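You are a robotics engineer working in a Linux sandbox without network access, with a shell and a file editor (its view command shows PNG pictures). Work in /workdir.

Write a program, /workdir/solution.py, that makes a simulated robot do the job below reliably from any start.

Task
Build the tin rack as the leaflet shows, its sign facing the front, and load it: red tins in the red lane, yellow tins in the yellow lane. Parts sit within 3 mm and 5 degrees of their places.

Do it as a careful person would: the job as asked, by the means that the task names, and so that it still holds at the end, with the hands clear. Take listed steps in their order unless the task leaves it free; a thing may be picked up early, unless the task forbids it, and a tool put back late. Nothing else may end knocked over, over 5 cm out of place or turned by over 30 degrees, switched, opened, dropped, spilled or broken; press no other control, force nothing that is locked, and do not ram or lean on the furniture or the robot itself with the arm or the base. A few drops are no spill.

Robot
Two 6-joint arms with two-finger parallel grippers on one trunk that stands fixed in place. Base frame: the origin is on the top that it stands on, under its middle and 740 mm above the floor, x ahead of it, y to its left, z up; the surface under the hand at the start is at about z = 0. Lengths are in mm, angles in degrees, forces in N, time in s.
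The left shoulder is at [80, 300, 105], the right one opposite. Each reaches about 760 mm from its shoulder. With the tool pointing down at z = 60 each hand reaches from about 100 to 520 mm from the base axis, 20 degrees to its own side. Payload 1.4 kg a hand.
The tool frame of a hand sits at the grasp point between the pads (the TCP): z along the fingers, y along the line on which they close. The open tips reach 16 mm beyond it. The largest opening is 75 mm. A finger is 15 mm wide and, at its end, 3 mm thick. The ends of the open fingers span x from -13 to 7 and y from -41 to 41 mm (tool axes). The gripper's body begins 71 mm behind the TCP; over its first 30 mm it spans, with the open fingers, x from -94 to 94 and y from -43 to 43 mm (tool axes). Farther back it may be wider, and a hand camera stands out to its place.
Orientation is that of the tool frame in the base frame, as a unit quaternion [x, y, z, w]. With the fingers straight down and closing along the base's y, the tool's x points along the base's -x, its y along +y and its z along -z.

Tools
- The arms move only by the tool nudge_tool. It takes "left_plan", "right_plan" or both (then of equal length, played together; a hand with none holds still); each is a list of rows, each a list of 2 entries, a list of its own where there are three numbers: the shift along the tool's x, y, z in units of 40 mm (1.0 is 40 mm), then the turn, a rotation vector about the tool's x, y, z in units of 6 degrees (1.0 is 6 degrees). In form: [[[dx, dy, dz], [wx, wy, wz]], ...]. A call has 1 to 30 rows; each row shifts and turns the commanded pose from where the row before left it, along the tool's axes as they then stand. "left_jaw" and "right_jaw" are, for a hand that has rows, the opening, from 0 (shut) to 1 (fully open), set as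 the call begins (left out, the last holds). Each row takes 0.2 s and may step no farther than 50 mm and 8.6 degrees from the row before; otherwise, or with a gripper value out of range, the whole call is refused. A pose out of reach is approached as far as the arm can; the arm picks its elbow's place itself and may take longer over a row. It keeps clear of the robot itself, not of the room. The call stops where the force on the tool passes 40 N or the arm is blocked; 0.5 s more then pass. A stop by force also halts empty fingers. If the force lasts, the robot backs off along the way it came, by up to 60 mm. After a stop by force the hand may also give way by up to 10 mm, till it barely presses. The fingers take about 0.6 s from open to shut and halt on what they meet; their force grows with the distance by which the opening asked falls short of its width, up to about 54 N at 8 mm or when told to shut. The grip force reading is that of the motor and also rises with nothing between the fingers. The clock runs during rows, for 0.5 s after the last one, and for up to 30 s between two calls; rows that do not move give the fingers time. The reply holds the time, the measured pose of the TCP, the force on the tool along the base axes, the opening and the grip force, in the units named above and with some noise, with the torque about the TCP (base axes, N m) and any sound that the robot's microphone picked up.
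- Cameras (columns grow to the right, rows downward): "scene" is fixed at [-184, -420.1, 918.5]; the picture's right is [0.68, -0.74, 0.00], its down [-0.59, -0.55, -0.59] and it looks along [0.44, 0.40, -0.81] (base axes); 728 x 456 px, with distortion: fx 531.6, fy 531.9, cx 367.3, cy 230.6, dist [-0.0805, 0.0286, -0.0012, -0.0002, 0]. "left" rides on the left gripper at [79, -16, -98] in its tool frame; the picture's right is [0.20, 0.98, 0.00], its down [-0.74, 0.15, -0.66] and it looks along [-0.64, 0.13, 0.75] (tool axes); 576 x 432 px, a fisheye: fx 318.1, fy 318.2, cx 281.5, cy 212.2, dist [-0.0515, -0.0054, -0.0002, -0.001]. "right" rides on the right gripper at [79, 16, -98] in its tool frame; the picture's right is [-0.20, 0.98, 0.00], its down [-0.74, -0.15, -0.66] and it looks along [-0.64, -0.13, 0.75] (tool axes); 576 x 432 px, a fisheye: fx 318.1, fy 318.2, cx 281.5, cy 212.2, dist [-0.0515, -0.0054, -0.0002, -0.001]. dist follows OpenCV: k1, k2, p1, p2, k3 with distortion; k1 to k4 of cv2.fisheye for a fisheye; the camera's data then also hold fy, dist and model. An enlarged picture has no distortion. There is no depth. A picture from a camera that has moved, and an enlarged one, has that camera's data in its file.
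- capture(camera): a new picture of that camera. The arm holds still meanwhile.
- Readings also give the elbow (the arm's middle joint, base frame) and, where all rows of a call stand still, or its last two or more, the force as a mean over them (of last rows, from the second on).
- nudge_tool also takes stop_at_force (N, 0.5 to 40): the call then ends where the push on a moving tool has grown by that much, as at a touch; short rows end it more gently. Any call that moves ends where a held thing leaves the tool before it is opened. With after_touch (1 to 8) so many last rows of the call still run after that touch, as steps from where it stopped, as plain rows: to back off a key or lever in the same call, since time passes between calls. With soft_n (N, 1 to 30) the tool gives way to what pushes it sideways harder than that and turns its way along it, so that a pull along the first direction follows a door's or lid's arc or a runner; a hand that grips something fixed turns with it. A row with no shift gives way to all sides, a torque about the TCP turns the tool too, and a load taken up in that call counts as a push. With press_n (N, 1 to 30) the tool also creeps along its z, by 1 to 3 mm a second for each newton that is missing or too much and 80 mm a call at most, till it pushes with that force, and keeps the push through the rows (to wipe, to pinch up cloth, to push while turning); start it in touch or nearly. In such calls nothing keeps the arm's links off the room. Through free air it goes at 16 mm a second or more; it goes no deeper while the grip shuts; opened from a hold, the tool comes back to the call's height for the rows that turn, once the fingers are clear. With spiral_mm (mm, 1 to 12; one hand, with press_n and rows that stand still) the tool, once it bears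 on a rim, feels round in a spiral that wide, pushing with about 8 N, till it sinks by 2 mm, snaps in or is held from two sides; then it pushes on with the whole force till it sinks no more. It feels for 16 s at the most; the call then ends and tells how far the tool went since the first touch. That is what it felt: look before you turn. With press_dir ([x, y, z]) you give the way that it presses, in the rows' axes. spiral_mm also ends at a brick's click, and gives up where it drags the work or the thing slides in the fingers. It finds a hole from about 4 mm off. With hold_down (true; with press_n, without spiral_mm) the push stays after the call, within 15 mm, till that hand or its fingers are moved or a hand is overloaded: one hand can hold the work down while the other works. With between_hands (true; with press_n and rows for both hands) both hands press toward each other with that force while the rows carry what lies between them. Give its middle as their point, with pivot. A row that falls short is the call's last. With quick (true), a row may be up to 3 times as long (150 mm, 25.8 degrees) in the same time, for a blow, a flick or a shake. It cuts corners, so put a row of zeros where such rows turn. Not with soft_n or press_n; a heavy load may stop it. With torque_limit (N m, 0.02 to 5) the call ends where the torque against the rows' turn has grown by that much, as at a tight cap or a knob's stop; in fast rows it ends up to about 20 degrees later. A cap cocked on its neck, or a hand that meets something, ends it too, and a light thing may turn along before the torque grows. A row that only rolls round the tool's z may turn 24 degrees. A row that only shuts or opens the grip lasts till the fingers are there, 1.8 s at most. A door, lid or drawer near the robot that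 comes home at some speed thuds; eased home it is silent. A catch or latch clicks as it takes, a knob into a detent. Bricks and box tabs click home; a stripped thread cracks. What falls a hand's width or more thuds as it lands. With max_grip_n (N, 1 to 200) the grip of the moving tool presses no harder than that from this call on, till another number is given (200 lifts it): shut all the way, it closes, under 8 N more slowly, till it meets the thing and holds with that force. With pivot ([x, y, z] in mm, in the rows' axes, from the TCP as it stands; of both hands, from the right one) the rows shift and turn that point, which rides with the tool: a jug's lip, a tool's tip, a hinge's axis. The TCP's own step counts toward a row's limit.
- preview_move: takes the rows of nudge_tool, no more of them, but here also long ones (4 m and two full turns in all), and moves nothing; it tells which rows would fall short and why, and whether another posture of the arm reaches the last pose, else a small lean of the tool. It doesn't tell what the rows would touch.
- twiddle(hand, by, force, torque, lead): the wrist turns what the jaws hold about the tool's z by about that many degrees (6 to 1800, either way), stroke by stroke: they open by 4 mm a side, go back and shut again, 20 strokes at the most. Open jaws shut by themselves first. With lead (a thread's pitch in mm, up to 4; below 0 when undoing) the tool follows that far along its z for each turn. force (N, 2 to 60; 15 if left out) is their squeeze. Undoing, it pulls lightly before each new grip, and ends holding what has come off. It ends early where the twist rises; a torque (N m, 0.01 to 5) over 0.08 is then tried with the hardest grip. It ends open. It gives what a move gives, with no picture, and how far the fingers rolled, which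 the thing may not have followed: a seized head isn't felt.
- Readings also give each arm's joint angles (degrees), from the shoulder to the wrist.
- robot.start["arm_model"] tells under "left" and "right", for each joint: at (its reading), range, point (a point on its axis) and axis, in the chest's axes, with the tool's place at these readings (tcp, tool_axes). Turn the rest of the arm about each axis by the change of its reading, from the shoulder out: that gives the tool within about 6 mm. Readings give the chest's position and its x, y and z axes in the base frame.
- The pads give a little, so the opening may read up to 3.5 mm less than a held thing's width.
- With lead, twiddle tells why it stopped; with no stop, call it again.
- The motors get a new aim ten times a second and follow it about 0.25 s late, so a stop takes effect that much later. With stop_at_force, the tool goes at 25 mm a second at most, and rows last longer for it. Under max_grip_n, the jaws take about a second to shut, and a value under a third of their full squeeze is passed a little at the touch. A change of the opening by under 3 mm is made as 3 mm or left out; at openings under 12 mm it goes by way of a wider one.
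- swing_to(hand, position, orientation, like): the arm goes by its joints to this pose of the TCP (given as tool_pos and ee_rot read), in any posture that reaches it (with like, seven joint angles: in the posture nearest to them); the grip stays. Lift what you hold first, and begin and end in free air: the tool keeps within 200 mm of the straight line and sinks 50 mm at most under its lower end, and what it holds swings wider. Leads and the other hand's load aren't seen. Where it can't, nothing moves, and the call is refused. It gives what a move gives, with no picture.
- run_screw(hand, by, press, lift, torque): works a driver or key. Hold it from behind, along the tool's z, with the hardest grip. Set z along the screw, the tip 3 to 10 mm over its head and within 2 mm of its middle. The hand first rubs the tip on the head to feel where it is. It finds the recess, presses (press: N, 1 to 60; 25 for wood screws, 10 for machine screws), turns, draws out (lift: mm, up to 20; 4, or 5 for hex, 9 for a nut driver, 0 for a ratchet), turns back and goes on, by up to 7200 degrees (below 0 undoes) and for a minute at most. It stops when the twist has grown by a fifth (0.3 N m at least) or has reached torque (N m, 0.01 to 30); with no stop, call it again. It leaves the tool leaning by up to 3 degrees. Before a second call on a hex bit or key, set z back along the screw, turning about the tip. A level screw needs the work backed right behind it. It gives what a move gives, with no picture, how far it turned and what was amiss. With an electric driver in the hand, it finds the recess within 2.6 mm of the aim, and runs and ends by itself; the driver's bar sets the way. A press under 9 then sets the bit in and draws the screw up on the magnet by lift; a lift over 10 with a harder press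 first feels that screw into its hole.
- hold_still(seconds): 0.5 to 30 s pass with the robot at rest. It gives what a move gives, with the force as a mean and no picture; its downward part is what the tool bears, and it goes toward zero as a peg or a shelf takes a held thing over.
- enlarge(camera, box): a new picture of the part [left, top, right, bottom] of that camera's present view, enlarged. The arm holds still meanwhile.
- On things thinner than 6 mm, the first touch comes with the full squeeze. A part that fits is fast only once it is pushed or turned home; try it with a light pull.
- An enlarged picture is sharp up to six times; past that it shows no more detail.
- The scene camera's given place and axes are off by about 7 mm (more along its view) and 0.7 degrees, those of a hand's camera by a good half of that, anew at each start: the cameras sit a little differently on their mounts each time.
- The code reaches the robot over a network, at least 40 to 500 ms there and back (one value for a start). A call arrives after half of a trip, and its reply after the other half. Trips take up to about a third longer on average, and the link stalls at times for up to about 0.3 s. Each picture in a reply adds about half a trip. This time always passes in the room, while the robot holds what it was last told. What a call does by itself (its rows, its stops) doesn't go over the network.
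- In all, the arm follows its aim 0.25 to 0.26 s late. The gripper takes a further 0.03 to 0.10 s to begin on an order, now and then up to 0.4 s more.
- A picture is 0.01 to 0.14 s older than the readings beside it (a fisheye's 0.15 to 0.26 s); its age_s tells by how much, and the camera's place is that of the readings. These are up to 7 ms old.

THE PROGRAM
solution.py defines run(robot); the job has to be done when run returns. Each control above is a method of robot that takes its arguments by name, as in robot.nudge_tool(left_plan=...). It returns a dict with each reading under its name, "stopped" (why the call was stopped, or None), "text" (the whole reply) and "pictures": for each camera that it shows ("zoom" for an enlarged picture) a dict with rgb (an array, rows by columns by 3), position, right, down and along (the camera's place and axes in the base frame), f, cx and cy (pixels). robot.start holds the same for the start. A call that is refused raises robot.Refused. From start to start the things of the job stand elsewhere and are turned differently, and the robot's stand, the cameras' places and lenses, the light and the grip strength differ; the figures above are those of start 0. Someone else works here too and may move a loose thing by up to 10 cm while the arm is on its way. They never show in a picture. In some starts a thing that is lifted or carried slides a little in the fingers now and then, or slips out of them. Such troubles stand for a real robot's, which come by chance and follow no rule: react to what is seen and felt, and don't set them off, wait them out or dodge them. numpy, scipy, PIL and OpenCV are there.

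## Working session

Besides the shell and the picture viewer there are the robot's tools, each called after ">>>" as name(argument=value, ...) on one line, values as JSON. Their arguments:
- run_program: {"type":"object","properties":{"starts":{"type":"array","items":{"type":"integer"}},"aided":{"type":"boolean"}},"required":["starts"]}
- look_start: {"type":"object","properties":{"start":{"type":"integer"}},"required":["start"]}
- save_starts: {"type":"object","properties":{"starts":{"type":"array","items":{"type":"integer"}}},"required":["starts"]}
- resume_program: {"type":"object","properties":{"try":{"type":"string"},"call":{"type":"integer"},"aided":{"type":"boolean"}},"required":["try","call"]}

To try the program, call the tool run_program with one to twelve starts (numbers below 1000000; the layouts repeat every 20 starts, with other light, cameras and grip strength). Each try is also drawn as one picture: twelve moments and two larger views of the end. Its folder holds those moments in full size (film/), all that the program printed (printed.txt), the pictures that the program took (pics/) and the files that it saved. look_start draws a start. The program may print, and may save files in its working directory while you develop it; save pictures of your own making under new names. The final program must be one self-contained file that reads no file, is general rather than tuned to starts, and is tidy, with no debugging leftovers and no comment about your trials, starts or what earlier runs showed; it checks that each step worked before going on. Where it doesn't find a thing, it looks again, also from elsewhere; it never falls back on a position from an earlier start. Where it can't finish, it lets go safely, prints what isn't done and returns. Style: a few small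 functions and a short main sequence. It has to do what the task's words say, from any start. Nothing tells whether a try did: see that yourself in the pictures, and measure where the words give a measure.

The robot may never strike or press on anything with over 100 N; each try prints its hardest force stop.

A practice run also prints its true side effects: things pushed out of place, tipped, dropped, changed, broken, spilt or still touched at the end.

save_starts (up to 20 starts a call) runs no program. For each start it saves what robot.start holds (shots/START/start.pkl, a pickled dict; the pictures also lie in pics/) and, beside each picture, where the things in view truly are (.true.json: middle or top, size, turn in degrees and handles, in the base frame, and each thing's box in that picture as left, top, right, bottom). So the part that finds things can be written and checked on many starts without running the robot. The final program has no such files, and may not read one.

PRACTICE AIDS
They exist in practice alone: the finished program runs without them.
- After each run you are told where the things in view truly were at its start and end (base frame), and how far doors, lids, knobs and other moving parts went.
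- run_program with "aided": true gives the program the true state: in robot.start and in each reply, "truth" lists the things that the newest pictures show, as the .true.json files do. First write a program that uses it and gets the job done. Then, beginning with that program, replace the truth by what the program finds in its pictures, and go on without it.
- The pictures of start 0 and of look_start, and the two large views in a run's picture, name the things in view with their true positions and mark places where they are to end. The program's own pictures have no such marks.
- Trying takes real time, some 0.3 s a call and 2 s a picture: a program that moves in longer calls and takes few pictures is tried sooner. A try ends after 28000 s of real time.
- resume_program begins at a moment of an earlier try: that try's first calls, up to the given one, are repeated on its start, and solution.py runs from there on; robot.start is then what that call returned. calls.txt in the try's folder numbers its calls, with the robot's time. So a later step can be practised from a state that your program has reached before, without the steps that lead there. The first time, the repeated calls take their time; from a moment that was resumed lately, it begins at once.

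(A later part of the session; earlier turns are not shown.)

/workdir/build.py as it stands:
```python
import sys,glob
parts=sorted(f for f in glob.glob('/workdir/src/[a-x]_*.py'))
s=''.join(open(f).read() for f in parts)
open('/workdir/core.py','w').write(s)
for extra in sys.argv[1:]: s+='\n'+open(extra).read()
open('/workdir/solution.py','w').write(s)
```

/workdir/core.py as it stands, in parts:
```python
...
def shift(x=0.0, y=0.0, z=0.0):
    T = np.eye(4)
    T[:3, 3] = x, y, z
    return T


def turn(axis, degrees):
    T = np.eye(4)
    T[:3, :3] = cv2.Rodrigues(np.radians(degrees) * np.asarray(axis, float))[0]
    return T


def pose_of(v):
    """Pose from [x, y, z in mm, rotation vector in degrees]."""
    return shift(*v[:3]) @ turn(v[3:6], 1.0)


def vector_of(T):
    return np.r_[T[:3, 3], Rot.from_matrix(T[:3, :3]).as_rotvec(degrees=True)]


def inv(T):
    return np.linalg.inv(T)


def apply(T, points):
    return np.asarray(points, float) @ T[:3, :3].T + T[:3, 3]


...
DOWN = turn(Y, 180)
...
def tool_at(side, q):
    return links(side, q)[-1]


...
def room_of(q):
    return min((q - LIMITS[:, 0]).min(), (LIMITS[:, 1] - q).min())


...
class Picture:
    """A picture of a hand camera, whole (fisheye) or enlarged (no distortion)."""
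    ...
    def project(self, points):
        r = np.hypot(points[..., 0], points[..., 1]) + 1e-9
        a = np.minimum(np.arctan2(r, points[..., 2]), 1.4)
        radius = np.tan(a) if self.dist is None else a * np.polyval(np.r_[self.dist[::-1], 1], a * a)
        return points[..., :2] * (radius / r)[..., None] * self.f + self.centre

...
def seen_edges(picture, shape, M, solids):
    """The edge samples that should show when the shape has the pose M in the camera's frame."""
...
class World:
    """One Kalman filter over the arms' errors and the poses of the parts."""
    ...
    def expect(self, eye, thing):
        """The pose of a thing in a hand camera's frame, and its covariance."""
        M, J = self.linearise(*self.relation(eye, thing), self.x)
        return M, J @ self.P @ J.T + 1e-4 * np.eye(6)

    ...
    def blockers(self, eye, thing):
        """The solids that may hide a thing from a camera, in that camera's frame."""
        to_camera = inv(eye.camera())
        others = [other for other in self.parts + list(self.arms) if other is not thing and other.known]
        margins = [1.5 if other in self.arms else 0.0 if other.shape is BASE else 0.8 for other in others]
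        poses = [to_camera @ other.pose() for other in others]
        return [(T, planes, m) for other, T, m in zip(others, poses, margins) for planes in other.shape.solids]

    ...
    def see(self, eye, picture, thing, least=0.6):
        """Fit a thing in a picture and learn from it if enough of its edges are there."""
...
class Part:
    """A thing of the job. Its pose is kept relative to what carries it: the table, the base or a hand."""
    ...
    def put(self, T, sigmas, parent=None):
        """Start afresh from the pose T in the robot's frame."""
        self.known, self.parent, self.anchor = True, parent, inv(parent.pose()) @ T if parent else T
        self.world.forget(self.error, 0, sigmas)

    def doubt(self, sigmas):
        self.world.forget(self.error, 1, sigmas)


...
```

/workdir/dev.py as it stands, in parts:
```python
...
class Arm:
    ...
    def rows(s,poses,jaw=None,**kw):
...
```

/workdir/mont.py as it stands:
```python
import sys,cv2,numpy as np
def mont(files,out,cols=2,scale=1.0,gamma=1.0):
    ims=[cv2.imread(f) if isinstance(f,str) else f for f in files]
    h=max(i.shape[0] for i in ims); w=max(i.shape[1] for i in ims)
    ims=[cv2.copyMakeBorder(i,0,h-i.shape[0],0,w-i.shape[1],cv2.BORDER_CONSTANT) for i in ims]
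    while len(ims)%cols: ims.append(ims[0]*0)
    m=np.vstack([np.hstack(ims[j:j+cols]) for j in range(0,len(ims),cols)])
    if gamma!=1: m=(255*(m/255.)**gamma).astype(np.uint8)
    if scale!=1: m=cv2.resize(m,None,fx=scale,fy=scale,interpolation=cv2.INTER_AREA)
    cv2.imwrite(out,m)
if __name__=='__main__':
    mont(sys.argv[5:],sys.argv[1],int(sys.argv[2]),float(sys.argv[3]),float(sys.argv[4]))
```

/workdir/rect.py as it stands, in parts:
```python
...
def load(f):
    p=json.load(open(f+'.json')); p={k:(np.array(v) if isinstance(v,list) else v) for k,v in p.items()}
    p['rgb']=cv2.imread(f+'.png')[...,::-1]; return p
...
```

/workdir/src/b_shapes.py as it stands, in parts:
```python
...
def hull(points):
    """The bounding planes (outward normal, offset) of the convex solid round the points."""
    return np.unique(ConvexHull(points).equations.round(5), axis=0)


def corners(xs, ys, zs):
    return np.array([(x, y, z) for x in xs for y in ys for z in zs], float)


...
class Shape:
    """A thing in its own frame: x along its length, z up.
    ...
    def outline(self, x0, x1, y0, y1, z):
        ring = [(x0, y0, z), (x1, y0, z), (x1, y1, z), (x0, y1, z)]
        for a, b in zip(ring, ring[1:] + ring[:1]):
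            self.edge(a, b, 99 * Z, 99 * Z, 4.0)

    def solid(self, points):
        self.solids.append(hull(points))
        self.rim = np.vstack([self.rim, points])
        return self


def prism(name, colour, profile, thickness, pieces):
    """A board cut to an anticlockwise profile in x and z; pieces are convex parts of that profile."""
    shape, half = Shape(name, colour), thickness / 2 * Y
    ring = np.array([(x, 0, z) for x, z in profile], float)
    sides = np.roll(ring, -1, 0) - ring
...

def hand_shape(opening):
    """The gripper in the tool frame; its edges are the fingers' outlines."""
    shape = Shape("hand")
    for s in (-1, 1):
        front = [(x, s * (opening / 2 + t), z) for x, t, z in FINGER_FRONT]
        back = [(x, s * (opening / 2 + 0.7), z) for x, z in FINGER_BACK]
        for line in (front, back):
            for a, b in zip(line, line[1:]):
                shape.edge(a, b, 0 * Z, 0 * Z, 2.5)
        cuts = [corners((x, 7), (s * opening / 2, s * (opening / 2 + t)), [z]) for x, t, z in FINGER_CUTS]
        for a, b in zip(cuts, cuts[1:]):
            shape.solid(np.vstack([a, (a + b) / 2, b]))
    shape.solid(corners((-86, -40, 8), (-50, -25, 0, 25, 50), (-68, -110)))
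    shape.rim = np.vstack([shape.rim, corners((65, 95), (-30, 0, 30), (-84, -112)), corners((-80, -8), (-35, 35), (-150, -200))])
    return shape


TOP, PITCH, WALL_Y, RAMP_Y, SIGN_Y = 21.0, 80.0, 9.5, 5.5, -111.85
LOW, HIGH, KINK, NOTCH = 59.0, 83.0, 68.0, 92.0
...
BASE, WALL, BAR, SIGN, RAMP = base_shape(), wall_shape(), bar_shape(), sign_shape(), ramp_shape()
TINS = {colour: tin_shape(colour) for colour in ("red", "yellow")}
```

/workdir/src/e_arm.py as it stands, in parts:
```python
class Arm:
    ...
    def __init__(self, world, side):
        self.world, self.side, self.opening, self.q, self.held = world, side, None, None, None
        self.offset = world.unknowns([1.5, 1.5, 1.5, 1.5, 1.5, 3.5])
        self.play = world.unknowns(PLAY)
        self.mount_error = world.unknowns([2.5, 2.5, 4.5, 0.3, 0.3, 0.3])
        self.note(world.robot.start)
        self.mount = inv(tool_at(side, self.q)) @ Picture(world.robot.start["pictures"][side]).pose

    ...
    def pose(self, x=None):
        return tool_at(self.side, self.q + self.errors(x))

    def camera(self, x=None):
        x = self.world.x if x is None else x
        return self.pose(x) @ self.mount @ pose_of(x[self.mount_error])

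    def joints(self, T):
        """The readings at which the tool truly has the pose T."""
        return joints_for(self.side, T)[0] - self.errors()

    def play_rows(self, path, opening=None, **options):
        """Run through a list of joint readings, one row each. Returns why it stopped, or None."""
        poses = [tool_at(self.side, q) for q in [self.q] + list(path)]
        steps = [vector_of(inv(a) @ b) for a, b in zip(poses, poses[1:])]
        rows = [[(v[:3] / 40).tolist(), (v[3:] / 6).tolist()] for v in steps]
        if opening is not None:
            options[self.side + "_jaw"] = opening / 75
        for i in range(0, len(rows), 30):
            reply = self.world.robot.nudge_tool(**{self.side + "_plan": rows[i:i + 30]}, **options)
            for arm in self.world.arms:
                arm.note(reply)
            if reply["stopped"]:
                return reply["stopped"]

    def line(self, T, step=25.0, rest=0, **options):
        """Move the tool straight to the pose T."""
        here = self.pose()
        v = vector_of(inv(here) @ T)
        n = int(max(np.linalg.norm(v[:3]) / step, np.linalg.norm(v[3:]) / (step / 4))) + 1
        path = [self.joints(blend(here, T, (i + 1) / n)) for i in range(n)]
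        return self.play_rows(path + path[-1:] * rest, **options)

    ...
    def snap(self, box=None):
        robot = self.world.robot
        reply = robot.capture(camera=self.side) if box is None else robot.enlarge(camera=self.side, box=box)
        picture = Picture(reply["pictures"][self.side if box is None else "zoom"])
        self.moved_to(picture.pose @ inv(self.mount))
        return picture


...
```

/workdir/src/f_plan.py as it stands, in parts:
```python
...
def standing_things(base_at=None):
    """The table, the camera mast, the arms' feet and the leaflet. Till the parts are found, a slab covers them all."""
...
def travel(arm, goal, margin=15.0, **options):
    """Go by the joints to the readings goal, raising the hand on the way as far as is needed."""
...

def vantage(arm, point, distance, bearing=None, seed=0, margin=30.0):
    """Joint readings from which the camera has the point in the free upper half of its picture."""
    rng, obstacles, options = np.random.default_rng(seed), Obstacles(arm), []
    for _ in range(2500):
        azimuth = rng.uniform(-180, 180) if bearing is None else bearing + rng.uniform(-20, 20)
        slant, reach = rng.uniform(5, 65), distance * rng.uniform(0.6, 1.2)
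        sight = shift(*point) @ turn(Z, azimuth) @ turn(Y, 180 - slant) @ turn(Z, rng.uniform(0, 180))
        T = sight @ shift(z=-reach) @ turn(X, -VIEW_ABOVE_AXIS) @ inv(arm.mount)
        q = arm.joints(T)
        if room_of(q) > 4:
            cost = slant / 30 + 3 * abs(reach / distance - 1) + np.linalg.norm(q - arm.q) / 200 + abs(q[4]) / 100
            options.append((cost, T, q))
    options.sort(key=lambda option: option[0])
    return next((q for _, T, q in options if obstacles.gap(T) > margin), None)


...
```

>>> run_program(starts=[0])

```text
start 0: the program ran to its end; ended at 147 s after 63 calls; force stops 0; side effects: none; picture: runs/011_start0/film.png
truly, at the start (base frame, mm): tin rack base middle [318.0, 66.0, 11.0], turned -94.0 degrees; lane wall middle [310.0, 468.0, 51.0], turned -99.0 degrees; lane wall middle [303.0, 423.0, 51.0], turned -99.0 degrees; lane wall middle [296.0, 377.0, 51.0], turned -99.0 degrees; cross bar middle [289.0, 332.0, 27.0], turned -9.0 degrees; cross bar middle [282.0, 286.0, 27.0], turned -9.0 degrees; lane ramp middle [279.0, -310.0, 25.0], turned 80.0 degrees; lane ramp middle [317.0, -409.0, 25.0], turned 47.0 degrees; tomato paste tin middle [255.0, -119.0, 36.0], turned -101.0 degrees; tomato paste tin middle [341.0, -137.0, 36.0], turned -101.0 degrees; tomato paste tin middle [428.0, -155.0, 36.0], turned -101.0 degrees; chilli paste tin middle [235.0, -217.0, 36.0], turned -101.0 degrees; chilli paste tin middle [321.0, -235.0, 36.0], turned -101.0 degrees; chilli paste tin middle [407.0, -253.0, 36.0], turned -101.0 degrees; rack sign middle [275.0, 241.0, 27.0], turned -9.0 degrees; tin board middle [318.0, -248.0, 9.0], turned -102.0 degrees
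truly, at the end (base frame, mm): tin rack base middle [318.0, 66.0, 11.0], turned -94.0 degrees; lane wall middle [310.0, 468.0, 51.0], turned -99.0 degrees; lane wall middle [303.0, 423.0, 51.0], turned -99.0 degrees; lane wall middle [296.0, 377.0, 51.0], turned -99.0 degrees; cross bar middle [289.0, 332.0, 27.0], turned -9.0 degrees; cross bar middle [282.0, 286.0, 27.0], turned -9.0 degrees; lane ramp middle [279.0, -310.0, 25.0], turned 80.0 degrees; lane ramp middle [317.0, -409.0, 25.0], turned 47.0 degrees; tomato paste tin middle [255.0, -119.0, 36.0], turned -101.0 degrees; tomato paste tin middle [341.0, -137.0, 36.0], turned -101.0 degrees; tomato paste tin middle [428.0, -155.0, 36.0], turned -101.0 degrees; chilli paste tin middle [235.0, -217.0, 36.0], turned -101.0 degrees; chilli paste tin middle [321.0, -235.0, 36.0], turned -101.0 degrees; chilli paste tin middle [407.0, -253.0, 36.0], turned -101.0 degrees; rack sign middle [275.0, 241.0, 27.0], turned -9.0 degrees; tin board middle [318.0, -248.0, 9.0], turned -102.0 degrees
[-38.09592638  -1.12249736 100.37308661  60.59757251  15.11439008
  35.39501347]
```

```bash
cd /workdir && python3 - <<'E'
import pickle,numpy as np
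np.set_printoptions(precision=2,suppress=True,linewidth=150,formatter={'float':lambda v:'%5.2f'%v})
L=pickle.load(open('runs/011_start0/log.pkl','rb'))
for tag,c,q,f in L:
    if tag=='loop': print('%5.1f'%c[0],q,f.round())
    else: print(tag,q-c,f.round())
E
```

```text
  0.0 [-0.13  0.18 -0.40  1.05 -0.39  0.19] [ 2.00 -1.00  1.00]
  0.2 [-0.04  0.14 -0.17  0.98 -0.22  0.20] [ 1.00 -1.00  2.00]
  0.4 [ 0.02  0.23 -0.08  0.97  0.19  0.69] [ 0.00 -0.00  0.00]
  0.6 [ 0.13  0.15  0.11  1.01  0.20  0.71] [ 0.00 -1.00  2.00]
  0.8 [ 0.31  0.15  0.66  1.14  0.31  1.08] [ 1.00 -1.00  2.00]
  1.0 [ 0.55  0.22  0.72  1.22  0.57  1.29] [-1.00 -0.00  1.00]
  1.2 [ 0.63  0.30  0.84  1.50  0.84  1.59] [ 0.00  0.00  0.00]
  1.4 [ 0.81  0.85  1.06  1.98  1.12  1.54] [ 2.00 -1.00  2.00]
  1.6 [ 1.00  0.86  1.25  1.96  1.16  1.84] [-0.00 -1.00 -0.00]
  1.8 [ 1.21  1.03  1.17  2.32  1.55  2.11] [-0.00 -1.00  0.00]
  2.0 [ 1.45  1.02  1.92  2.21  1.60  2.18] [ 0.00 -1.00  1.00]
  1.8 [ 1.41  1.04  1.88  2.24  1.61  2.23] [-1.00  0.00 -0.00]
  1.6 [ 1.21  1.06  1.81  2.31  1.63  2.19] [-0.00  2.00 -2.00]
  1.4 [ 1.17  1.07  1.78  2.33  1.63  2.12] [-1.00  1.00 -1.00]
  1.2 [ 1.12  1.00  1.82  2.22  1.48  1.58] [ 0.00 -1.00 -1.00]
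  1.0 [ 0.74  0.96  1.54  2.11  1.49  1.67] [-0.00 -1.00 -1.00]
  0.8 [ 0.67  0.74  1.43  1.43  1.14  1.17] [ 1.00 -1.00  0.00]
  0.6 [ 0.23  0.79  1.10  1.56  1.11  1.36] [-0.00  0.00 -0.00]
  0.4 [ 0.24  0.47  1.10  1.08  0.66  1.07] [-0.00  1.00 -2.00]
  0.2 [ 0.10  0.46  0.84  1.08  0.51  0.73] [-0.00  0.00 -1.00]
  0.0 [ 0.02  0.14  0.70  0.99  0.16  0.44] [-1.00  2.00 -3.00]
 -0.2 [-0.28 -0.09  0.62  0.68  0.13  0.42] [-1.00 -0.00 -1.00]
 -0.4 [-0.47 -0.29  0.18  0.58 -0.04  0.20] [ 1.00  0.00 -1.00]
 -0.6 [-0.77 -0.59  0.01  0.43 -0.27 -0.03] [ 0.00  0.00 -1.00]
 -0.8 [-1.00 -0.69 -0.18  0.26 -0.32 -0.20] [ 1.00 -0.00  0.00]
 -1.0 [-1.17 -0.79 -0.42  0.21 -0.41 -0.19] [ 0.00  1.00 -1.00]
 -1.2 [-1.45 -1.04 -0.35 -0.27 -0.48 -0.44] [ 0.00  1.00 -1.00]
 -1.4 [-1.57 -1.19 -0.61 -0.40 -0.81 -0.69] [ 1.00  1.00 -2.00]
 -1.6 [-1.93 -1.16 -1.30 -0.38 -0.83 -0.76] [-1.00  1.00 -2.00]
 -1.8 [-2.13 -1.55 -1.21 -0.79 -1.00 -0.98] [-2.00  1.00 -2.00]
 -2.0 [-2.08 -1.71 -1.42 -0.85 -1.77 -1.15] [ 0.00  0.00 -1.00]
 -1.8 [-1.93 -1.74 -1.42 -0.94 -1.76 -1.32] [-2.00  1.00 -3.00]
 -1.6 [-1.83 -1.72 -1.44 -0.95 -1.78 -1.30] [ 0.00 -1.00 -1.00]
 -1.4 [-1.86 -1.65 -1.54 -0.83 -1.65 -1.17] [-1.00 -0.00  1.00]
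 -1.2 [-1.58 -1.66 -1.40 -0.85 -1.49 -1.00] [ 0.00 -0.00  0.00]
 -1.0 [-1.42 -1.70 -1.15 -0.74 -1.31 -0.91] [ 0.00 -1.00 -1.00]
 -0.8 [-1.14 -1.44 -1.16 -0.35 -1.26 -0.77] [-1.00  0.00  0.00]
 -0.6 [-1.19 -1.30 -0.99 -0.37 -0.65 -0.45] [ 0.00  0.00  1.00]
 -0.4 [-1.05 -1.10 -0.76 -0.13 -0.55 -0.18] [ 1.00 -0.00  1.00]
 -0.2 [-0.69 -1.08 -0.45 -0.18 -0.56 -0.14] [-0.00  0.00  1.00]
  0.0 [-0.55 -0.85 -0.24  0.21 -0.26  0.25] [-0.00  1.00  1.00]
d1.0,8,1 [-0.17 -0.48  0.30  0.57 -0.06  0.33] [-0.00  0.00 -1.00]
d1.0,8,1 [-0.33 -0.65  0.17  0.63  0.01  0.46] [ 0.00  0.00 -0.00]
d1.0,8,1 [-0.41 -0.31  0.20  0.63  0.12  0.50] [-1.00  1.00  0.00]
d1.0,8,1 [-0.38 -0.54  0.60  0.27  0.02  0.34] [-0.00  0.00 -1.00]
d1.0,8,1 [-0.38 -0.43  0.06  0.48  0.05  0.48] [ 1.00  0.00  1.00]
d1.0,8,2 [-0.39 -0.33  0.25  0.45  0.13  0.39] [-0.00 -0.00  0.00]
d1.0,8,2 [-0.43 -0.29  0.30  0.41  0.13  0.45] [-0.00  1.00 -0.00]
d1.0,8,2 [-0.50 -0.23  0.18  0.58  0.17  0.53] [-0.00  1.00 -0.00]
d1.0,8,2 [-0.34 -0.15  0.10  0.44  0.11  0.46] [ 0.00  0.00  0.00]
d1.0,8,2 [-0.31 -0.36  0.43  0.36 -0.02  0.54] [-1.00  2.00 -1.00]
d1.5,14,2 [-0.44 -0.38  0.50  0.29  0.15  0.60] [ 1.00 -1.00  1.00]
d1.5,14,2 [-0.45 -0.20  0.19  0.40  0.26  0.68] [-0.00 -1.00  0.00]
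d1.5,14,2 [-0.45 -0.36  0.56  0.21  0.17  0.51] [-1.00  1.00 -2.00]
d1.5,14,2 [-0.34 -0.48  0.62  0.30  0.11  0.40] [ 1.00  0.00  0.00]
d1.5,14,2 [-0.36 -0.19  0.26  0.22 -0.05  0.33] [ 2.00 -0.00  1.00]
d1.5,28,1 [-0.26 -0.30  0.31  0.48 -0.05  0.42] [-1.00  1.00 -1.00]
d1.5,28,1 [-0.36 -0.32  0.42  0.11  0.08  0.42] [-0.00  0.00  0.00]
d1.5,28,1 [-0.24 -0.43  0.59  0.25 -0.05  0.45] [-0.00  0.00 -1.00]
d1.5,28,1 [-0.24 -0.10  0.23  0.27 -0.08  0.43] [-1.00  1.00 -1.00]
d1.5,28,1 [-0.39 -0.30  0.52  0.25 -0.13  0.45] [-0.00  1.00 -1.00]
```

```bash
cd /workdir && python3 - <<'E'
from devlib import *
np.set_printoptions(formatter={'float':lambda v:'%5.2f'%v})
L=pickle.load(open('runs/011_start0/log.pkl','rb'))
q0=np.array([-38.09592638,-1.12249736,100.37308661,60.59757251,15.11439008,35.39501347])
for tag,c,q,f in L:
    A,B=tool_at('left',q0+c),tool_at('left',q0+q)
    e=np.r_[B[:3,3]-A[:3,3],Rot.from_matrix(B[:3,:3]@A[:3,:3].T).as_rotvec(degrees=True)]
    if tag!='loop': print(tag,e)
E
sed -n 1,6p runs/011_start0/calls.txt | cut -c1-300; tail -2 runs/011_start0/calls.txt | cut -c1-400; python3 -c "
import pickle
s=pickle.load(open('/workdir/shots/0/start.pkl','rb')); print(s['left_ee_rot'],s['left_tool_pos'],s['left_joint angles']); print(s['text'][:1500])"
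```

```text
d1.0,8,1 [-3.72  1.22  0.38  0.05  0.34  0.10]
d1.0,8,1 [-3.96  0.52  1.94 -0.09  0.10  0.09]
d1.0,8,1 [-3.95  0.29  0.02  0.20  0.34  0.08]
d1.0,8,1 [-4.20  0.43 -0.62  0.07  0.25 -0.07]
d1.0,8,1 [-3.12 -0.35  1.48 -0.09  0.06  0.07]
d1.0,8,2 [-3.45  0.14  0.05  0.16  0.21  0.00]
d1.0,8,2 [-3.57 -0.08 -0.39  0.17  0.25  0.02]
d1.0,8,2 [-3.82 -0.21 -0.19  0.23  0.31  0.05]
d1.0,8,2 [-2.72 -0.16 -0.10  0.14  0.24  0.12]
d1.0,8,2 [-3.69  0.27 -0.68  0.02  0.34  0.17]
d1.5,14,2 [-3.80  0.01 -0.87  0.10  0.23  0.16]
d1.5,14,2 [-2.99 -0.35 -0.24  0.15  0.16  0.26]
d1.5,14,2 [-3.73  0.02 -1.20  0.17  0.22  0.07]
d1.5,14,2 [-4.03  0.89 -0.99  0.18  0.28  0.06]
d1.5,14,2 [-2.82 -0.73 -0.57  0.01  0.26 -0.08]
d1.5,28,1 [-3.57  0.46 -0.47  0.08  0.41  0.10]
d1.5,28,1 [-2.82 -0.29 -0.61  0.02  0.12  0.05]
d1.5,28,1 [-3.65  0.70 -1.09  0.03  0.34  0.16]
d1.5,28,1 [-2.51 -0.30 -0.94  0.01  0.36  0.12]
d1.5,28,1 [-4.02 -0.37 -1.43  0.01  0.44 -0.02]
1 1.3 s nudge_tool
2 3.8 s nudge_tool
3 4.8 s nudge_tool
4 5.9 s nudge_tool
5 6.9 s nudge_tool
6 7.9 s nudge_tool
62 140.6 s nudge_tool
63 147.2 s nudge_tool
[-0.001, 1.0, -0.003, -0.006] [396.1, 296.1, 120.6] [0.4, 24.9, 0.0, 75.3, 80.5, 89.7, 0.5]
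time: 0.0
left_tool_pos: [396.1, 296.1, 120.6]
left_ee_rot: [-0.001, 1.0, -0.003, -0.006]
left_wrist_force: [-0.1, -0.6, 1.1]
left_wrist_torque: [0.02, 0.03, 0.01]
left_finger_gap: 74.9
left_finger_force: 0.1
left_joint angles: [0.4, 24.9, 0.0, 75.3, 80.5, 89.7, 0.5]
left_elbow: [191.0, 299.1, 345.0]
right_tool_pos: [397.0, -296.0, 123.8]
right_ee_rot: [-0.008, 1.0, 0.004, -0.009]
right_wrist_force: [0.2, -0.3, 0.0]
right_wrist_torque: [-0.01, 0.03, 0.0]
right_finger_gap: 74.9
right_finger_force: 0.0
right_joint angles: [0.5, 25.5, 0.0, 73.6, 81.9, 89.6, -0.4]
right_elbow: [194.2, -298.8, 343.1]
chest position: [-0.1, 0.1, 105.1]
chest axes: [[1.0, 0.0, 0.0], [0.0, 1.0, 0.0], [0.0, 0.0, 1.0]]
```

```bash
cd /workdir
python3 - <<'E'
s=open('/workdir/src/b_shapes.py').read()
s=s.replace('''        self.rim = np.vstack([self.rim, points])
        return self
''','''        self.rim = np.vstack([self.rim, points])
        return self

    def add(self, other, at):
        self.edges = np.vstack([self.edges, other.edges + np.r_[at, np.zeros(9)]])
        self.solids += [planes @ shift(*-np.array(at)) for planes in other.solids]
        self.rim = np.vstack([self.rim, other.rim + at])
''')
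s=s.replace('''def hand_shape(opening):''','''def board_shape(loaded):
    """The parts board with its rails, bare or with the six plates standing in them."""
    shape = Shape("parts board").solid(corners((-140, 140), (-135, 135), (0, BOARD)))
    shape.outline(-140, 140, -135, 135, BOARD)
    for plate, y in PLATES:
        shape.solid(corners((-60, 60), (y - 8, y + 8), (0, BOARD + (20 if plate is WALL else 12))))
        if loaded:
            shape.add(plate, (0, y, BOARD))
    return shape


def hand_shape(opening):''')
s=s.replace("TOP, PITCH, WALL_Y, RAMP_Y, SIGN_Y = 21.0,","TOP, BOARD, PITCH, WALL_Y, RAMP_Y, SIGN_Y = 21.0, 9.0,")
s+='''PLATES = [(SIGN, -115), (BAR, -69), (BAR, -23), (WALL, 23), (WALL, 69), (WALL, 115)]
KIT, BARE_BOARD = board_shape(True), board_shape(False)
'''
open('/workdir/src/b_shapes.py','w').write(s)
s=open('/workdir/src/f_plan.py').read()
s=s.replace("def vantage(arm, point, distance, bearing=None, seed=0, margin=30.0):","def vantage(arm, point, distance, bearing=None, steep=0.0, seed=0, margin=30.0):")
s=s.replace("cost = slant / 30 +","cost = abs(slant - steep) / 30 +")
open('/workdir/src/f_plan.py','w').write(s)
s=open('/workdir/src/e_arm.py').read()
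s=s.replace('''            reply = self.world.robot.nudge_tool(**{self.side + "_plan": rows[i:i + 30]}, **options)
''','''            self.reply = reply = self.world.robot.nudge_tool(**{self.side + "_plan": rows[i:i + 30]}, **options)
''')
open('/workdir/src/e_arm.py','w').write(s)
E
cat > devrun.py <<'E'
# ---- development helpers (never in the final file)
import pickle, time
np.set_printoptions(precision=2,suppress=True,linewidth=170)
LOG=open('log.txt','w')
def log(*a): print(*a,file=LOG,flush=True)
def truth_pose(t):
    n=t['name']; c=np.array(t['centre'],float); yaw=t['yaw']; z0=t['foot_top_z'][0]
    if n=='tin rack base': return BASE, shift(c[0],c[1],z0)@turn(Z,yaw)
    if n=='lane wall': return WALL, shift(c[0],c[1],z0)@turn(Z,yaw+90)
    if n=='cross bar': return BAR, shift(c[0],c[1],z0)@turn(Z,yaw)
    if n=='rack sign': return SIGN, shift(c[0],c[1],z0)@turn(Z,yaw)
    if n=='lane ramp': return RAMP, shift(c[0],c[1],c[2]-16)@turn(Z,yaw+90)
    if n=='tomato paste tin': return TINS['red'], shift(*c)@turn(Z,yaw)
    if n=='chilli paste tin': return TINS['yellow'], shift(*c)@turn(Z,yaw)
    return None,None
_n=[0,None,None,0]
_measure=World.measure
_init=Picture.__init__
def _pinit(self,data):
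    _init(self,data); self.data=data
Picture.__init__=_pinit
def _m(self,eye,picture,thing):
    guess,cov=self.expect(eye,thing); bl=self.blockers(eye,thing)
    t0=time.process_time()
    f=_measure(self,eye,picture,thing)
    if _n[1] is not picture:
        _n[0]+=1; _n[1]=picture; _n[3]=0
        im=cv2.resize(picture.data['rgb'][...,::-1],None,fx=1.5,fy=1.5,interpolation=cv2.INTER_CUBIC)
        _n[2]=(255*(im/255.)**0.7).astype(np.uint8)
    e=seen_edges(picture,thing.shape,f.pose,bl)
    for u,v in picture.project(apply(f.pose,e[:,:3])):
        cv2.circle(_n[2],(int((u+0.5)*24-8),int((v+0.5)*24-8)),9,(0,255,0) if f.share>=0.6 else (0,0,255),-1,cv2.LINE_AA,4)
    cv2.imwrite(f'o{_n[0]:03d}.jpg',_n[2],[1,88])
    pickle.dump(dict(pic=picture.data,name=thing.shape.name,guess=guess,cov=cov,blockers=bl,pose=f.pose,opening=eye.opening),open(f'm{_n[0]:03d}_{_n[3]}.pkl','wb')); _n[3]+=1
    log(f'  o{_n[0]:03d} {eye.side[0]} {thing.shape.name:10s} {f.share:.2f}/{f.count} d',vector_of(inv(guess)@f.pose),'s',np.sqrt(np.diag(cov)),f'{time.process_time()-t0:.1f}s')
    return f
World.measure=_m
E
cat > exp_wall.py <<'E'
def zoom_box(arm,picture_like,points,pad=12):
    uv=picture_like.project(apply(inv(arm.camera()),points))
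    lo,hi=uv.min(0)-pad,uv.max(0)+pad
    mid,half=(lo+hi)/2,max(hi-lo)/2
    return [float(v) for v in np.r_[np.maximum(mid-half,0),np.minimum(mid+half,[576,432])]]
def grips(shape):
    top={WALL:lambda x:np.interp(x,[-KINK,KINK],[LOW,HIGH])-14,BAR:lambda x:32,SIGN:lambda x:36,RAMP:lambda x:25}[shape]
    for flip in (0,180):
        for tilt in range(-50,51,5):
            for x in (5,):
                yield shift(x,0,top(x))@turn(Z,flip)@DOWN@turn(Y,tilt),abs(tilt)
def choose(arm,part,seat):
    best=[]
    for G,cost in grips(part.shape):
        room=min(room_of(arm.joints(shift(z=h)@T@G)) for T in (part.pose(),seat) for h in (0,100))
        best.append((min(room,12)-cost/10,room,cost,G))
    b=max(best,key=lambda o:o[0]); log('grip',b[:3]); return b[3]
def settle(arm,goal,tol=0.7,tries=5):
    for i in range(tries):
        q=arm.joints(goal()); A=np.array([.8,-.8,.8,.8,.8,.8])
        arm.play_rows([q+A*(1-k/6)*(-1)**k for k in range(6)]+[q])
        e=vector_of(inv(goal())@arm.pose()); log('   settle',e)
        if np.linalg.norm(e[:3])<tol*1.5 and abs(e[1])<tol: break
def run(robot):
    w=World(robot); L,R=w.arms
    lens={a.side:Picture(robot.start['pictures'][a.side]) for a in w.arms}
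    for a in w.arms: w.see(a,lens[a.side],a)
    tr=[truth_pose(t) for t in robot.start['truth']]
    base=Part(w,BASE); base.put([T for s,T in tr if s is BASE][0],[3,3,.2,.05,.05,2])
    for a in w.arms: a.line(a.pose()@shift(60,0,-35))
    for a,bs in ((L,(-20,-80)),(R,(20,80))):
        for b in bs:
            travel(a,vantage(a,base.pose()[:3,3],330,b,25)); w.see(a,a.snap(),base)
        if a is L:
            kit=Part(w,KIT); kit.put([T for s,T in tr if s is SIGN][0]@shift(0,115,-9),[3,3,.2,.05,.05,2])
            for b in (40,-20):
                travel(a,vantage(a,kit.pose()[:3,3],380,b,25)); w.see(a,a.snap(),kit)
    kit.shape=BARE_BOARD; plates=[]
    for s,y in PLATES:
        p=Part(w,s); p.put(kit.pose()@shift(0,y,BOARD),[.5,.3,.1,.3,.05,.2],kit); plates.append(p)
    w.surroundings=standing_things(base.pose()[:3,3])+[hull(corners((150,500),(-450,-50),(0,65)))]
    log('base',vector_of(base.pose()),'kit',vector_of(kit.pose()),w.x[L.offset],w.x[R.offset])
    travel(R,vantage(R,apply(base.pose(),[0,0,50]),380,70,50))
    for part,x in zip(plates[3:],(-80,0,80)):
        seat=lambda: base.pose()@shift(x,WALL_Y,13)@turn(Z,90)
        G=choose(L,part,seat())
        travel(L,L.joints(shift(z=60)@part.pose()@G),opening=36)
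        w.see(L,L.snap(),part)
        L.line(shift(z=30)@part.pose()@G); L.line(part.pose()@G,rest=1); L.line(part.pose()@G,rest=1)
        w.see(L,L.snap(),part)
        log('before grip',vector_of(inv(part.pose()@G)@L.pose()))
        L.play_rows([L.q]*4,opening=0); log('gap',L.opening,L.reply['left_finger_force'])
        rel=inv(L.pose())@part.pose(); 
        v=vector_of(inv(G)@inv(part.pose())@L.pose()); v[[1,3,5]]=0
        part.put(L.pose()@inv(G@pose_of(v)),[1.5,1,1.5,.7,1.5,.7],L)
        L.line(shift(z=35)@L.pose(),step=10)
        w.see(L,L.snap(),part)
        goal=lambda h: shift(z=h)@seat()@inv(part.pose())@L.pose()
        travel(L,L.joints(goal(40)))
        L.line(goal(16),rest=1)
        for it in range(2):
            p=R.snap(zoom_box(R,lens['right'],np.vstack([apply(part.pose(),WALL.rim),apply(base.pose(),BASE.rim)])))
            w.see(R,p,base); w.see(R,p,part)
            p=L.snap(); w.see(L,p,base); w.see(L,p,part)
            log('off',vector_of(inv(seat())@part.pose()),'inhand',w.x[part.error])
            settle(L,lambda: goal(11))
        log('off',vector_of(inv(seat())@part.pose()))
        d=(L.pose()[:3,:3].T@-Z).tolist()
        L.play_rows([L.q]*3,press_n=10,spiral_mm=3,press_dir=d); log(L.reply['text'][:400].split('time:')[0],L.reply['stopped'],L.reply['time'],L.force)
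        log('after',vector_of(inv(seat())@part.pose()))
        part.doubt([1,.3,1,.5,1.5,.3]); base.doubt([.5,.5,0,0,0,.2])
        p=R.snap(zoom_box(R,lens['right'],np.vstack([apply(part.pose(),WALL.rim),apply(base.pose(),BASE.rim)])))
        w.see(R,p,base); w.see(R,p,part)
        log('seen',vector_of(inv(seat())@part.pose()))
        L.play_rows([L.q]*4,opening=30)
        part.put(part.pose(),[1,1,1,1,1,.5],base)
        L.line(shift(z=45)@L.pose())
        p=R.snap(zoom_box(R,lens['right'],np.vstack([apply(part.pose(),WALL.rim),apply(base.pose(),BASE.rim)])))
        w.see(R,p,base); w.see(R,p,part)
        log('final',vector_of(inv(seat())@part.pose()))
E
python3 build.py devrun.py exp_wall.py
```

```text
(no output)
```

>>> run_program(starts=[0], aided=true)

```text
start 0: the program ran to its end; ended at 239 s after 97 calls; force stops 0; side effects: rack wall1 is still touched; picture: runs/012_start0/film.png
truly, at the start (base frame, mm): tin rack base middle [318.0, 66.0, 11.0], turned -94.0 degrees; lane wall middle [310.0, 468.0, 51.0], turned -99.0 degrees; lane wall middle [303.0, 423.0, 51.0], turned -99.0 degrees; lane wall middle [296.0, 377.0, 51.0], turned -99.0 degrees; cross bar middle [289.0, 332.0, 27.0], turned -9.0 degrees; cross bar middle [282.0, 286.0, 27.0], turned -9.0 degrees; lane ramp middle [279.0, -310.0, 25.0], turned 80.0 degrees; lane ramp middle [317.0, -409.0, 25.0], turned 47.0 degrees; tomato paste tin middle [255.0, -119.0, 36.0], turned -101.0 degrees; tomato paste tin middle [341.0, -137.0, 36.0], turned -101.0 degrees; tomato paste tin middle [428.0, -155.0, 36.0], turned -101.0 degrees; chilli paste tin middle [235.0, -217.0, 36.0], turned -101.0 degrees; chilli paste tin middle [321.0, -235.0, 36.0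], turned -101.0 degrees; chilli paste tin middle [407.0, -253.0, 36.0], turned -101.0 degrees; rack sign middle [275.0, 241.0, 27.0], turned -9.0 degrees; tin board middle [318.0, -248.0, 9.0], turned -102.0 degrees
truly, at the end (base frame, mm): tin rack base middle [319.0, 281.0, 52.0], turned -101.0 degrees; lane wall middle [309.0, 504.0, 51.0], turned -97.0 degrees; lane wall middle [323.0, -1.0, 38.0], turned -94.0 degrees; lane wall middle [333.0, 411.0, 32.0], turned -79.0 degrees; cross bar middle [293.0, 366.0, 27.0], turned -7.0 degrees; cross bar middle [288.0, 320.0, 27.0], turned -7.0 degrees; lane ramp middle [279.0, -310.0, 25.0], turned 80.0 degrees; lane ramp middle [317.0, -409.0, 25.0], turned 47.0 degrees; tomato paste tin middle [255.0, -119.0, 36.0], turned -101.0 degrees; tomato paste tin middle [341.0, -137.0, 36.0], turned -101.0 degrees; tomato paste tin middle [428.0, -155.0, 36.0], turned -101.0 degrees; chilli paste tin middle [235.0, -217.0, 36.0], turned -101.0 degrees; chilli paste tin middle [321.0, -235.0, 36.0], turned -101.0 degrees; chilli paste tin middle [407.0, -253.0, 36.0], turned -101.0 degrees; tin board middle [318.0, -248.0, 9.0], turned -102.0 degrees; tin rack leaflet middle [605.0, 70.0, 133.0], turned -90.0 degrees
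```

```bash
cd /workdir && cat runs/012_start0/log.txt | cut -c1-260
```

```text
  o001 l hand       0.95/74 d [-3.01  4.71  3.21 -0.32  0.02  0.05] s [3.51 2.63 3.79 0.3  0.3  0.3 ] 0.1s
  o002 r hand       1.00/74 d [-0.15  1.34  4.09 -0.05  0.19 -0.05] s [3.51 2.63 3.79 0.3  0.3  0.3 ] 0.1s
  o003 l base       0.99/726 d [ 7.08 -5.95  0.31 -1.19 -1.6  -3.42] s [13.18 16.13 12.09  2.71  1.73  4.2 ] 0.2s
  o004 l base       0.97/785 d [-1.    3.27  0.94  0.17  0.58  0.07] s [2.32 2.18 2.01 0.46 0.48 0.44] 0.1s
  o005 l parts board 0.89/1022 d [-0.89  0.82 -1.49  0.39  0.62  0.3 ] s [4.35 3.91 2.53 0.26 0.5  2.22] 0.9s
  o006 l parts board 0.88/985 d [ 0.58  1.47  0.66  0.47  0.   -0.5 ] s [1.65 1.53 1.42 0.22 0.37 0.41] 0.7s
  o007 r base       0.99/726 d [-5.3   1.8   4.43  1.52 -0.1   4.7 ] s [15.01 15.81 15.23  2.15  2.34  3.79] 0.2s
  o008 r base       1.00/664 d [ 3.4  -1.16 -5.37 -0.16 -0.75  0.04] s [1.83 2.5  2.03 0.42 0.44 0.4 ] 0.2s
base [320.73  66.37   0.02  -0.08  -0.   -93.92] kit [294.36 354.37  -0.01   0.05   0.01  -8.09] [-0.7  -1.06  0.61 -0.91  1.98  4.11] [-0.47 -0.46  1.13 -0.22  0.62 -4.27]
grip (10.5, np.float64(13.487732146559551), 15)
  o009 l wall       0.93/136 d [ 0.65 -0.86  0.69  0.26 -0.13  0.11] s [2.07 1.85 1.39 0.4  0.41 0.41] 0.1s
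  o010 l wall       0.93/152 d [ 1.34  0.05 -0.45  0.01 -0.02 -0.12] s [2.39 1.25 1.87 0.3  0.46 0.21] 0.1s
before grip [ 0.96 -0.31  0.83  0.01  0.07 -0.39]
gap 5.1 53.9
  o011 l wall       1.00/101 d [ 0.21  0.47 -0.09  0.22 -0.   -0.11] s [1.53 1.03 1.55 0.71 1.5  0.74] 0.1s
  o012 r base       1.00/759 d [-0.17  3.4   0.09  0.09  0.18 -0.3 ] s [2.42 2.74 3.96 0.42 0.44 0.34] 0.2s
  o012 r wall       0.39/228 d [ 1.16 -1.48 -1.35 -0.09 -0.76  0.04] s [2.85 2.09 2.44 0.35 0.83 0.43] 0.4s
  o013 l base       1.00/399 d [ 1.59 -0.25  1.68  0.22 -0.14  0.02] s [2.18 2.93 2.51 0.51 0.31 0.4 ] 0.1s
  o013 l wall       0.00/106 d [ 0.  0. -0. -0. -0.  0.] s [1.31 0.18 0.92 0.15 0.66 0.17] 0.1s
off [-5.19  3.09 13.25  0.26  0.78 -0.43] inhand [ 0.22  0.42 -0.11  0.2  -0.   -0.08]
   settle [-2.38 -0.13  0.58 -0.07 -0.25 -0.37]
   settle [-1.84 -1.7   0.63 -0.11 -0.36  0.21]
   settle [ 0.33 -0.03  0.12 -0.03  0.32 -0.01]
  o014 r base       1.00/720 d [-0.01  0.07 -0.06  0.    0.01 -0.01] s [0.59 0.55 1.07 0.12 0.13 0.08] 0.2s
  o014 r wall       0.37/224 d [ 1.09  1.13  1.97  0.14 -0.29  0.14] s [1.85 1.11 1.41 0.25 0.71 0.29] 0.3s
  o015 l base       1.00/352 d [-0.98  0.1   0.66  0.04  0.02  0.15] s [1.14 1.48 1.16 0.27 0.19 0.24] 0.1s
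  o015 l wall       0.48/106 d [ 0.02  0.07 -0.04  0.01  0.07  0.04] s [1.31 0.18 0.92 0.15 0.66 0.17] 0.1s
off [-0.25 -0.92 10.4  -0.07  0.36 -0.11] inhand [ 0.22  0.42 -0.12  0.2  -0.   -0.09]
   settle [-0.61 -0.44  0.91  0.01 -0.1   0.01]
   settle [ 0.63  0.57 -0.56 -0.09  0.13  0.14]
off [-0.9   0.69 11.38  0.12  0.13 -0.11]
 None 84.7 [-1.57  0.83  8.22]
after [  0.56  -1.2  -42.26  -0.99  -1.35  -0.36]
  o016 r base       1.00/694 d [ 0.15  0.15 -0.03  0.01 -0.01 -0.04] s [0.86 0.94 0.95 0.12 0.12 0.23] 0.2s
  o016 r wall       0.21/117 d [ 2.46 -0.81  2.5  -0.17 -2.32  0.  ] s [2.81 1.24 2.19 0.57 1.69 0.39] 0.3s
seen [  0.5   -1.16 -42.26  -0.99  -1.35  -0.34]
  o017 r base       0.38/698 d [-1.21 -0.23  1.39  0.04  0.19 -0.01] s [0.45 0.55 0.48 0.08 0.08 0.08] 0.5s
  o017 r wall       0.26/129 d [-0.04  0.11  0.08 -0.03  0.53 -0.11] s [1.19 1.11 1.14 1.   1.   0.51] 0.3s
final [  0.53  -1.24 -42.25  -0.86  -1.47  -0.43]
grip (10.0, np.float64(14.983461239162807), 20)
  o018 l wall       0.10/78 d [ 0.01  0.05  0.03  0.01 -0.01  0.  ] s [2.59 2.24 2.1  0.47 0.46 0.43] 0.3s
  o019 l wall       0.11/64 d [ 0.82  1.23  0.98  0.17 -0.19  0.02] s [2.67 2.33 2.38 0.51 0.5  0.47] 0.3s
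before grip [-5.74 -0.87 -4.13  0.04 -1.38  0.15]
gap 0.0 0.1
  o020 l wall       0.08/72 d [ 0.03  0.63  0.39 -0.28  0.61 -0.46] s [1.53 1.04 1.54 0.71 1.5  0.74] 0.3s
  o021 r base       0.13/573 d [-0.24  0.12  0.4   0.03  0.05  0.  ] s [0.65 0.83 0.68 0.1  0.1  0.11] 0.4s
  o021 r wall       0.29/229 d [ 0.74  1.29  1.44  0.14  0.52 -0.14] s [2.96 2.61 3.2  0.82 1.58 0.83] 0.5s
  o022 l base       0.15/302 d [ 0.71  2.09  2.5   0.43 -0.25  0.05] s [2.49 2.67 2.7  0.49 0.42 0.39] 0.4s
  o022 l wall       0.07/112 d [-0.07  0.08  0.16 -0.19  0.25 -0.36] s [1.53 1.04 1.54 0.71 1.5  0.74] 0.3s
off [ 2.3   0.25 20.22  0.27 -0.38  0.13] inhand [0. 0. 0. 0. 0. 0.]
   settle [ 0.74 -1.97  1.44  0.49  0.09 -0.34]
   settle [ 2.33  1.26  2.16 -0.24  0.45  0.15]
   settle [ 1.89  1.06  1.35 -0.46  0.34  0.19]
   settle [ 0.61  0.04  1.29 -0.14  0.2   0.02]
   settle [-1.04 -0.45  1.25  0.08 -0.25 -0.03]
  o023 r base       0.13/520 d [ 0.06 -0.06 -0.11 -0.01 -0.01 -0.01] s [0.78 1.   0.81 0.12 0.12 0.13] 0.4s
  o023 r wall       0.20/229 d [ 0.02  0.55  0.92 -0.06 -0.82  0.09] s [3.3  2.89 3.42 0.85 1.6  0.85] 0.5s
  o024 l base       0.16/264 d [ 0.07  1.83  1.35  0.29 -0.14  0.14] s [2.72 2.96 2.87 0.54 0.47 0.42] 0.5s
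  o024 l wall       0.02/111 d [-0.02  0.08  0.06 -0.07  0.02 -0.05] s [1.53 1.04 1.54 0.71 1.5  0.74] 0.3s
off [ 1.69 -0.56 10.01 -0.1  -0.13  0.03] inhand [0. 0. 0. 0. 0. 0.]
   settle [-0.16  0.75 -1.1   0.08 -0.02 -0.03]
   settle [ 0.37  0.91 -1.4  -0.03  0.09 -0.01]
   settle [-0.56 -1.45 -0.88 -0.02 -0.25 -0.01]
   settle [-1.4  -1.27 -0.66  0.46 -0.24  0.13]
   settle [ 0.3   1.15  0.32 -0.32 -0.03 -0.3 ]
off [-0.13  1.27 10.59  0.18 -0.03  0.4 ]
 None 167.8 [-1.43  0.64  5.86]
after [  1.03   1.09 -58.02  -0.55  -1.18   0.51]
  o025 r base       0.15/595 d [ 0.1   0.4  -0.05  0.02 -0.02  0.  ] s [1.02 1.24 0.95 0.14 0.13 0.25] 0.4s
  o025 r wall       0.18/45 d [-0.06 -0.95 -0.89  0.1   0.18 -0.09] s [3.65 3.15 3.55 0.99 2.19 0.93] 0.2s
seen [  1.03   1.09 -58.02  -0.55  -1.18   0.51]
  o026 r base       0.12/594 d [ 0.31  0.4  -0.23  0.02 -0.04 -0.03] s [1.11 1.35 1.07 0.15 0.14 0.26] 0.5s
  o026 r wall       0.17/78 d [ 0.05  0.78  0.81 -0.3  -0.38  0.13] s [1.73 1.55 1.47 1.01 1.01 0.56] 0.3s
final [  3.09 -10.71 -57.31  -2.7   -1.67   0.09]
grip (9.5, np.float64(13.062834519376253), 25)
  o027 l wall       0.33/127 d [-2.44 -6.5  -3.74 -0.61  0.65 -0.24] s [2.69 2.74 2.61 0.56 0.45 0.43] 0.3s
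  o028 l wall       0.30/152 d [ 0.83 -4.94 -1.24 -0.72  0.25 -0.92] s [2.6  2.6  2.66 0.58 0.47 0.47] 0.3s
before grip [ 0.48 -0.57  2.15  0.27 -0.02  0.03]
gap 5.5 53.9
  o029 l wall       0.88/90 d [-0.12  1.35 -0.74  1.32 -2.62  1.27] s [1.53 1.03 1.54 0.71 1.5  0.74] 0.3s
  o030 r base       0.17/496 d [-0.52  0.13  0.48  0.04  0.05  0.08] s [1.18 1.44 1.17 0.16 0.16 0.26] 0.5s
  o030 r wall       0.91/157 d [-0.49 -0.82 -1.64  0.39 -1.08 -0.65] s [2.88 2.52 3.25 0.51 0.89 0.47] 0.1s
  o031 l base       0.12/300 d [-0.    0.72  0.14  0.07 -0.01 -0.01] s [1.28 1.53 1.01 0.26 0.17 0.29] 0.3s
  o031 l wall       0.18/89 d [ 0.07  0.02  0.15 -0.04 -0.04  0.01] s [1.15 0.19 0.67 0.14 0.4  0.14] 0.1s
off [-3.66 17.94 38.11  3.01 -1.53 -1.51] inhand [ 0.21  1.09  0.18  1.41 -3.83  0.87]
   settle [-4.09 -3.65 -1.03  0.51 -1.07 -0.16]
   settle [ 0.38  1.39  0.7  -0.37  0.21  0.11]
   settle [-0.26 -0.65  1.18  0.02 -0.02 -0.32]
   settle [ 1.51  1.34  1.14 -0.33  0.33  0.33]
   settle [ 0.49 -0.5   1.11  0.06  0.1  -0.09]
  o032 r base       0.17/439 d [-0.19  0.2   0.01  0.01 -0.    0.03] s [1.12 1.34 1.12 0.17 0.15 0.25] 0.4s
  o032 r wall       0.85/172 d [ 0.23 -0.49 -0.73 -0.11 -0.09 -0.27] s [1.76 1.87 2.05 0.37 0.44 0.33] 0.3s
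  o033 l base       0.20/244 d [-0.67  0.31  0.46  0.05  0.06  0.04] s [1.23 1.55 1.05 0.27 0.17 0.29] 0.4s
  o033 l wall       0.15/93 d [ 0.01 -0.04  0.07 -0.03 -0.01 -0.  ] s [1.15 0.19 0.65 0.14 0.35 0.13] 0.1s
off [-0.05 -1.21  9.38 -0.21 -0.02 -0.21] inhand [ 0.34  1.07  0.12  1.37 -3.95  0.83]
   settle [ 1.67  1.45  1.05 -0.17  0.22  0.06]
   settle [ 0.19  0.45 -0.34 -0.16 -0.01  0.06]
off [-0.29  0.62 11.24  0.17 -0.01  0.  ]
 None 234.3 [1.24 0.39 7.71]
after [  7.12  -7.71 -12.99  -4.08  -7.26   1.39]
  o034 r base       0.28/451 d [-1.4   1.34  1.53  0.18  0.17  0.11] s [1.28 1.49 1.13 0.17 0.16 0.33] 0.5s
  o034 r wall       0.38/94 d [-3.1   1.92 -2.04  0.85  2.68 -0.23] s [2.25 2.13 2.39 0.63 1.55 0.39] 0.3s
seen [  7.12  -7.71 -12.99  -4.08  -7.26   1.39]
  o035 r base       0.21/472 d [-0.38 -0.74 -0.02 -0.03  0.01  0.13] s [1.35 1.58 1.18 0.18 0.17 0.33] 0.5s
  o035 r wall       0.15/109 d [-0.41  1.54  0.59 -0.45  0.12  0.06] s [1.87 1.71 1.42 1.01 1.02 0.6 ] 0.3s
final [-16.42   5.95 -35.92  -1.37  -2.37   0.75]
```

```bash
cd /workdir && D=runs/012_start0 && python3 mont.py v/a.png 3 0.7 1 $D/o010.jpg $D/o011.jpg $D/o012.jpg $D/o013.jpg $D/o016.jpg $D/o017.jpg
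```

```text
(no output)
```

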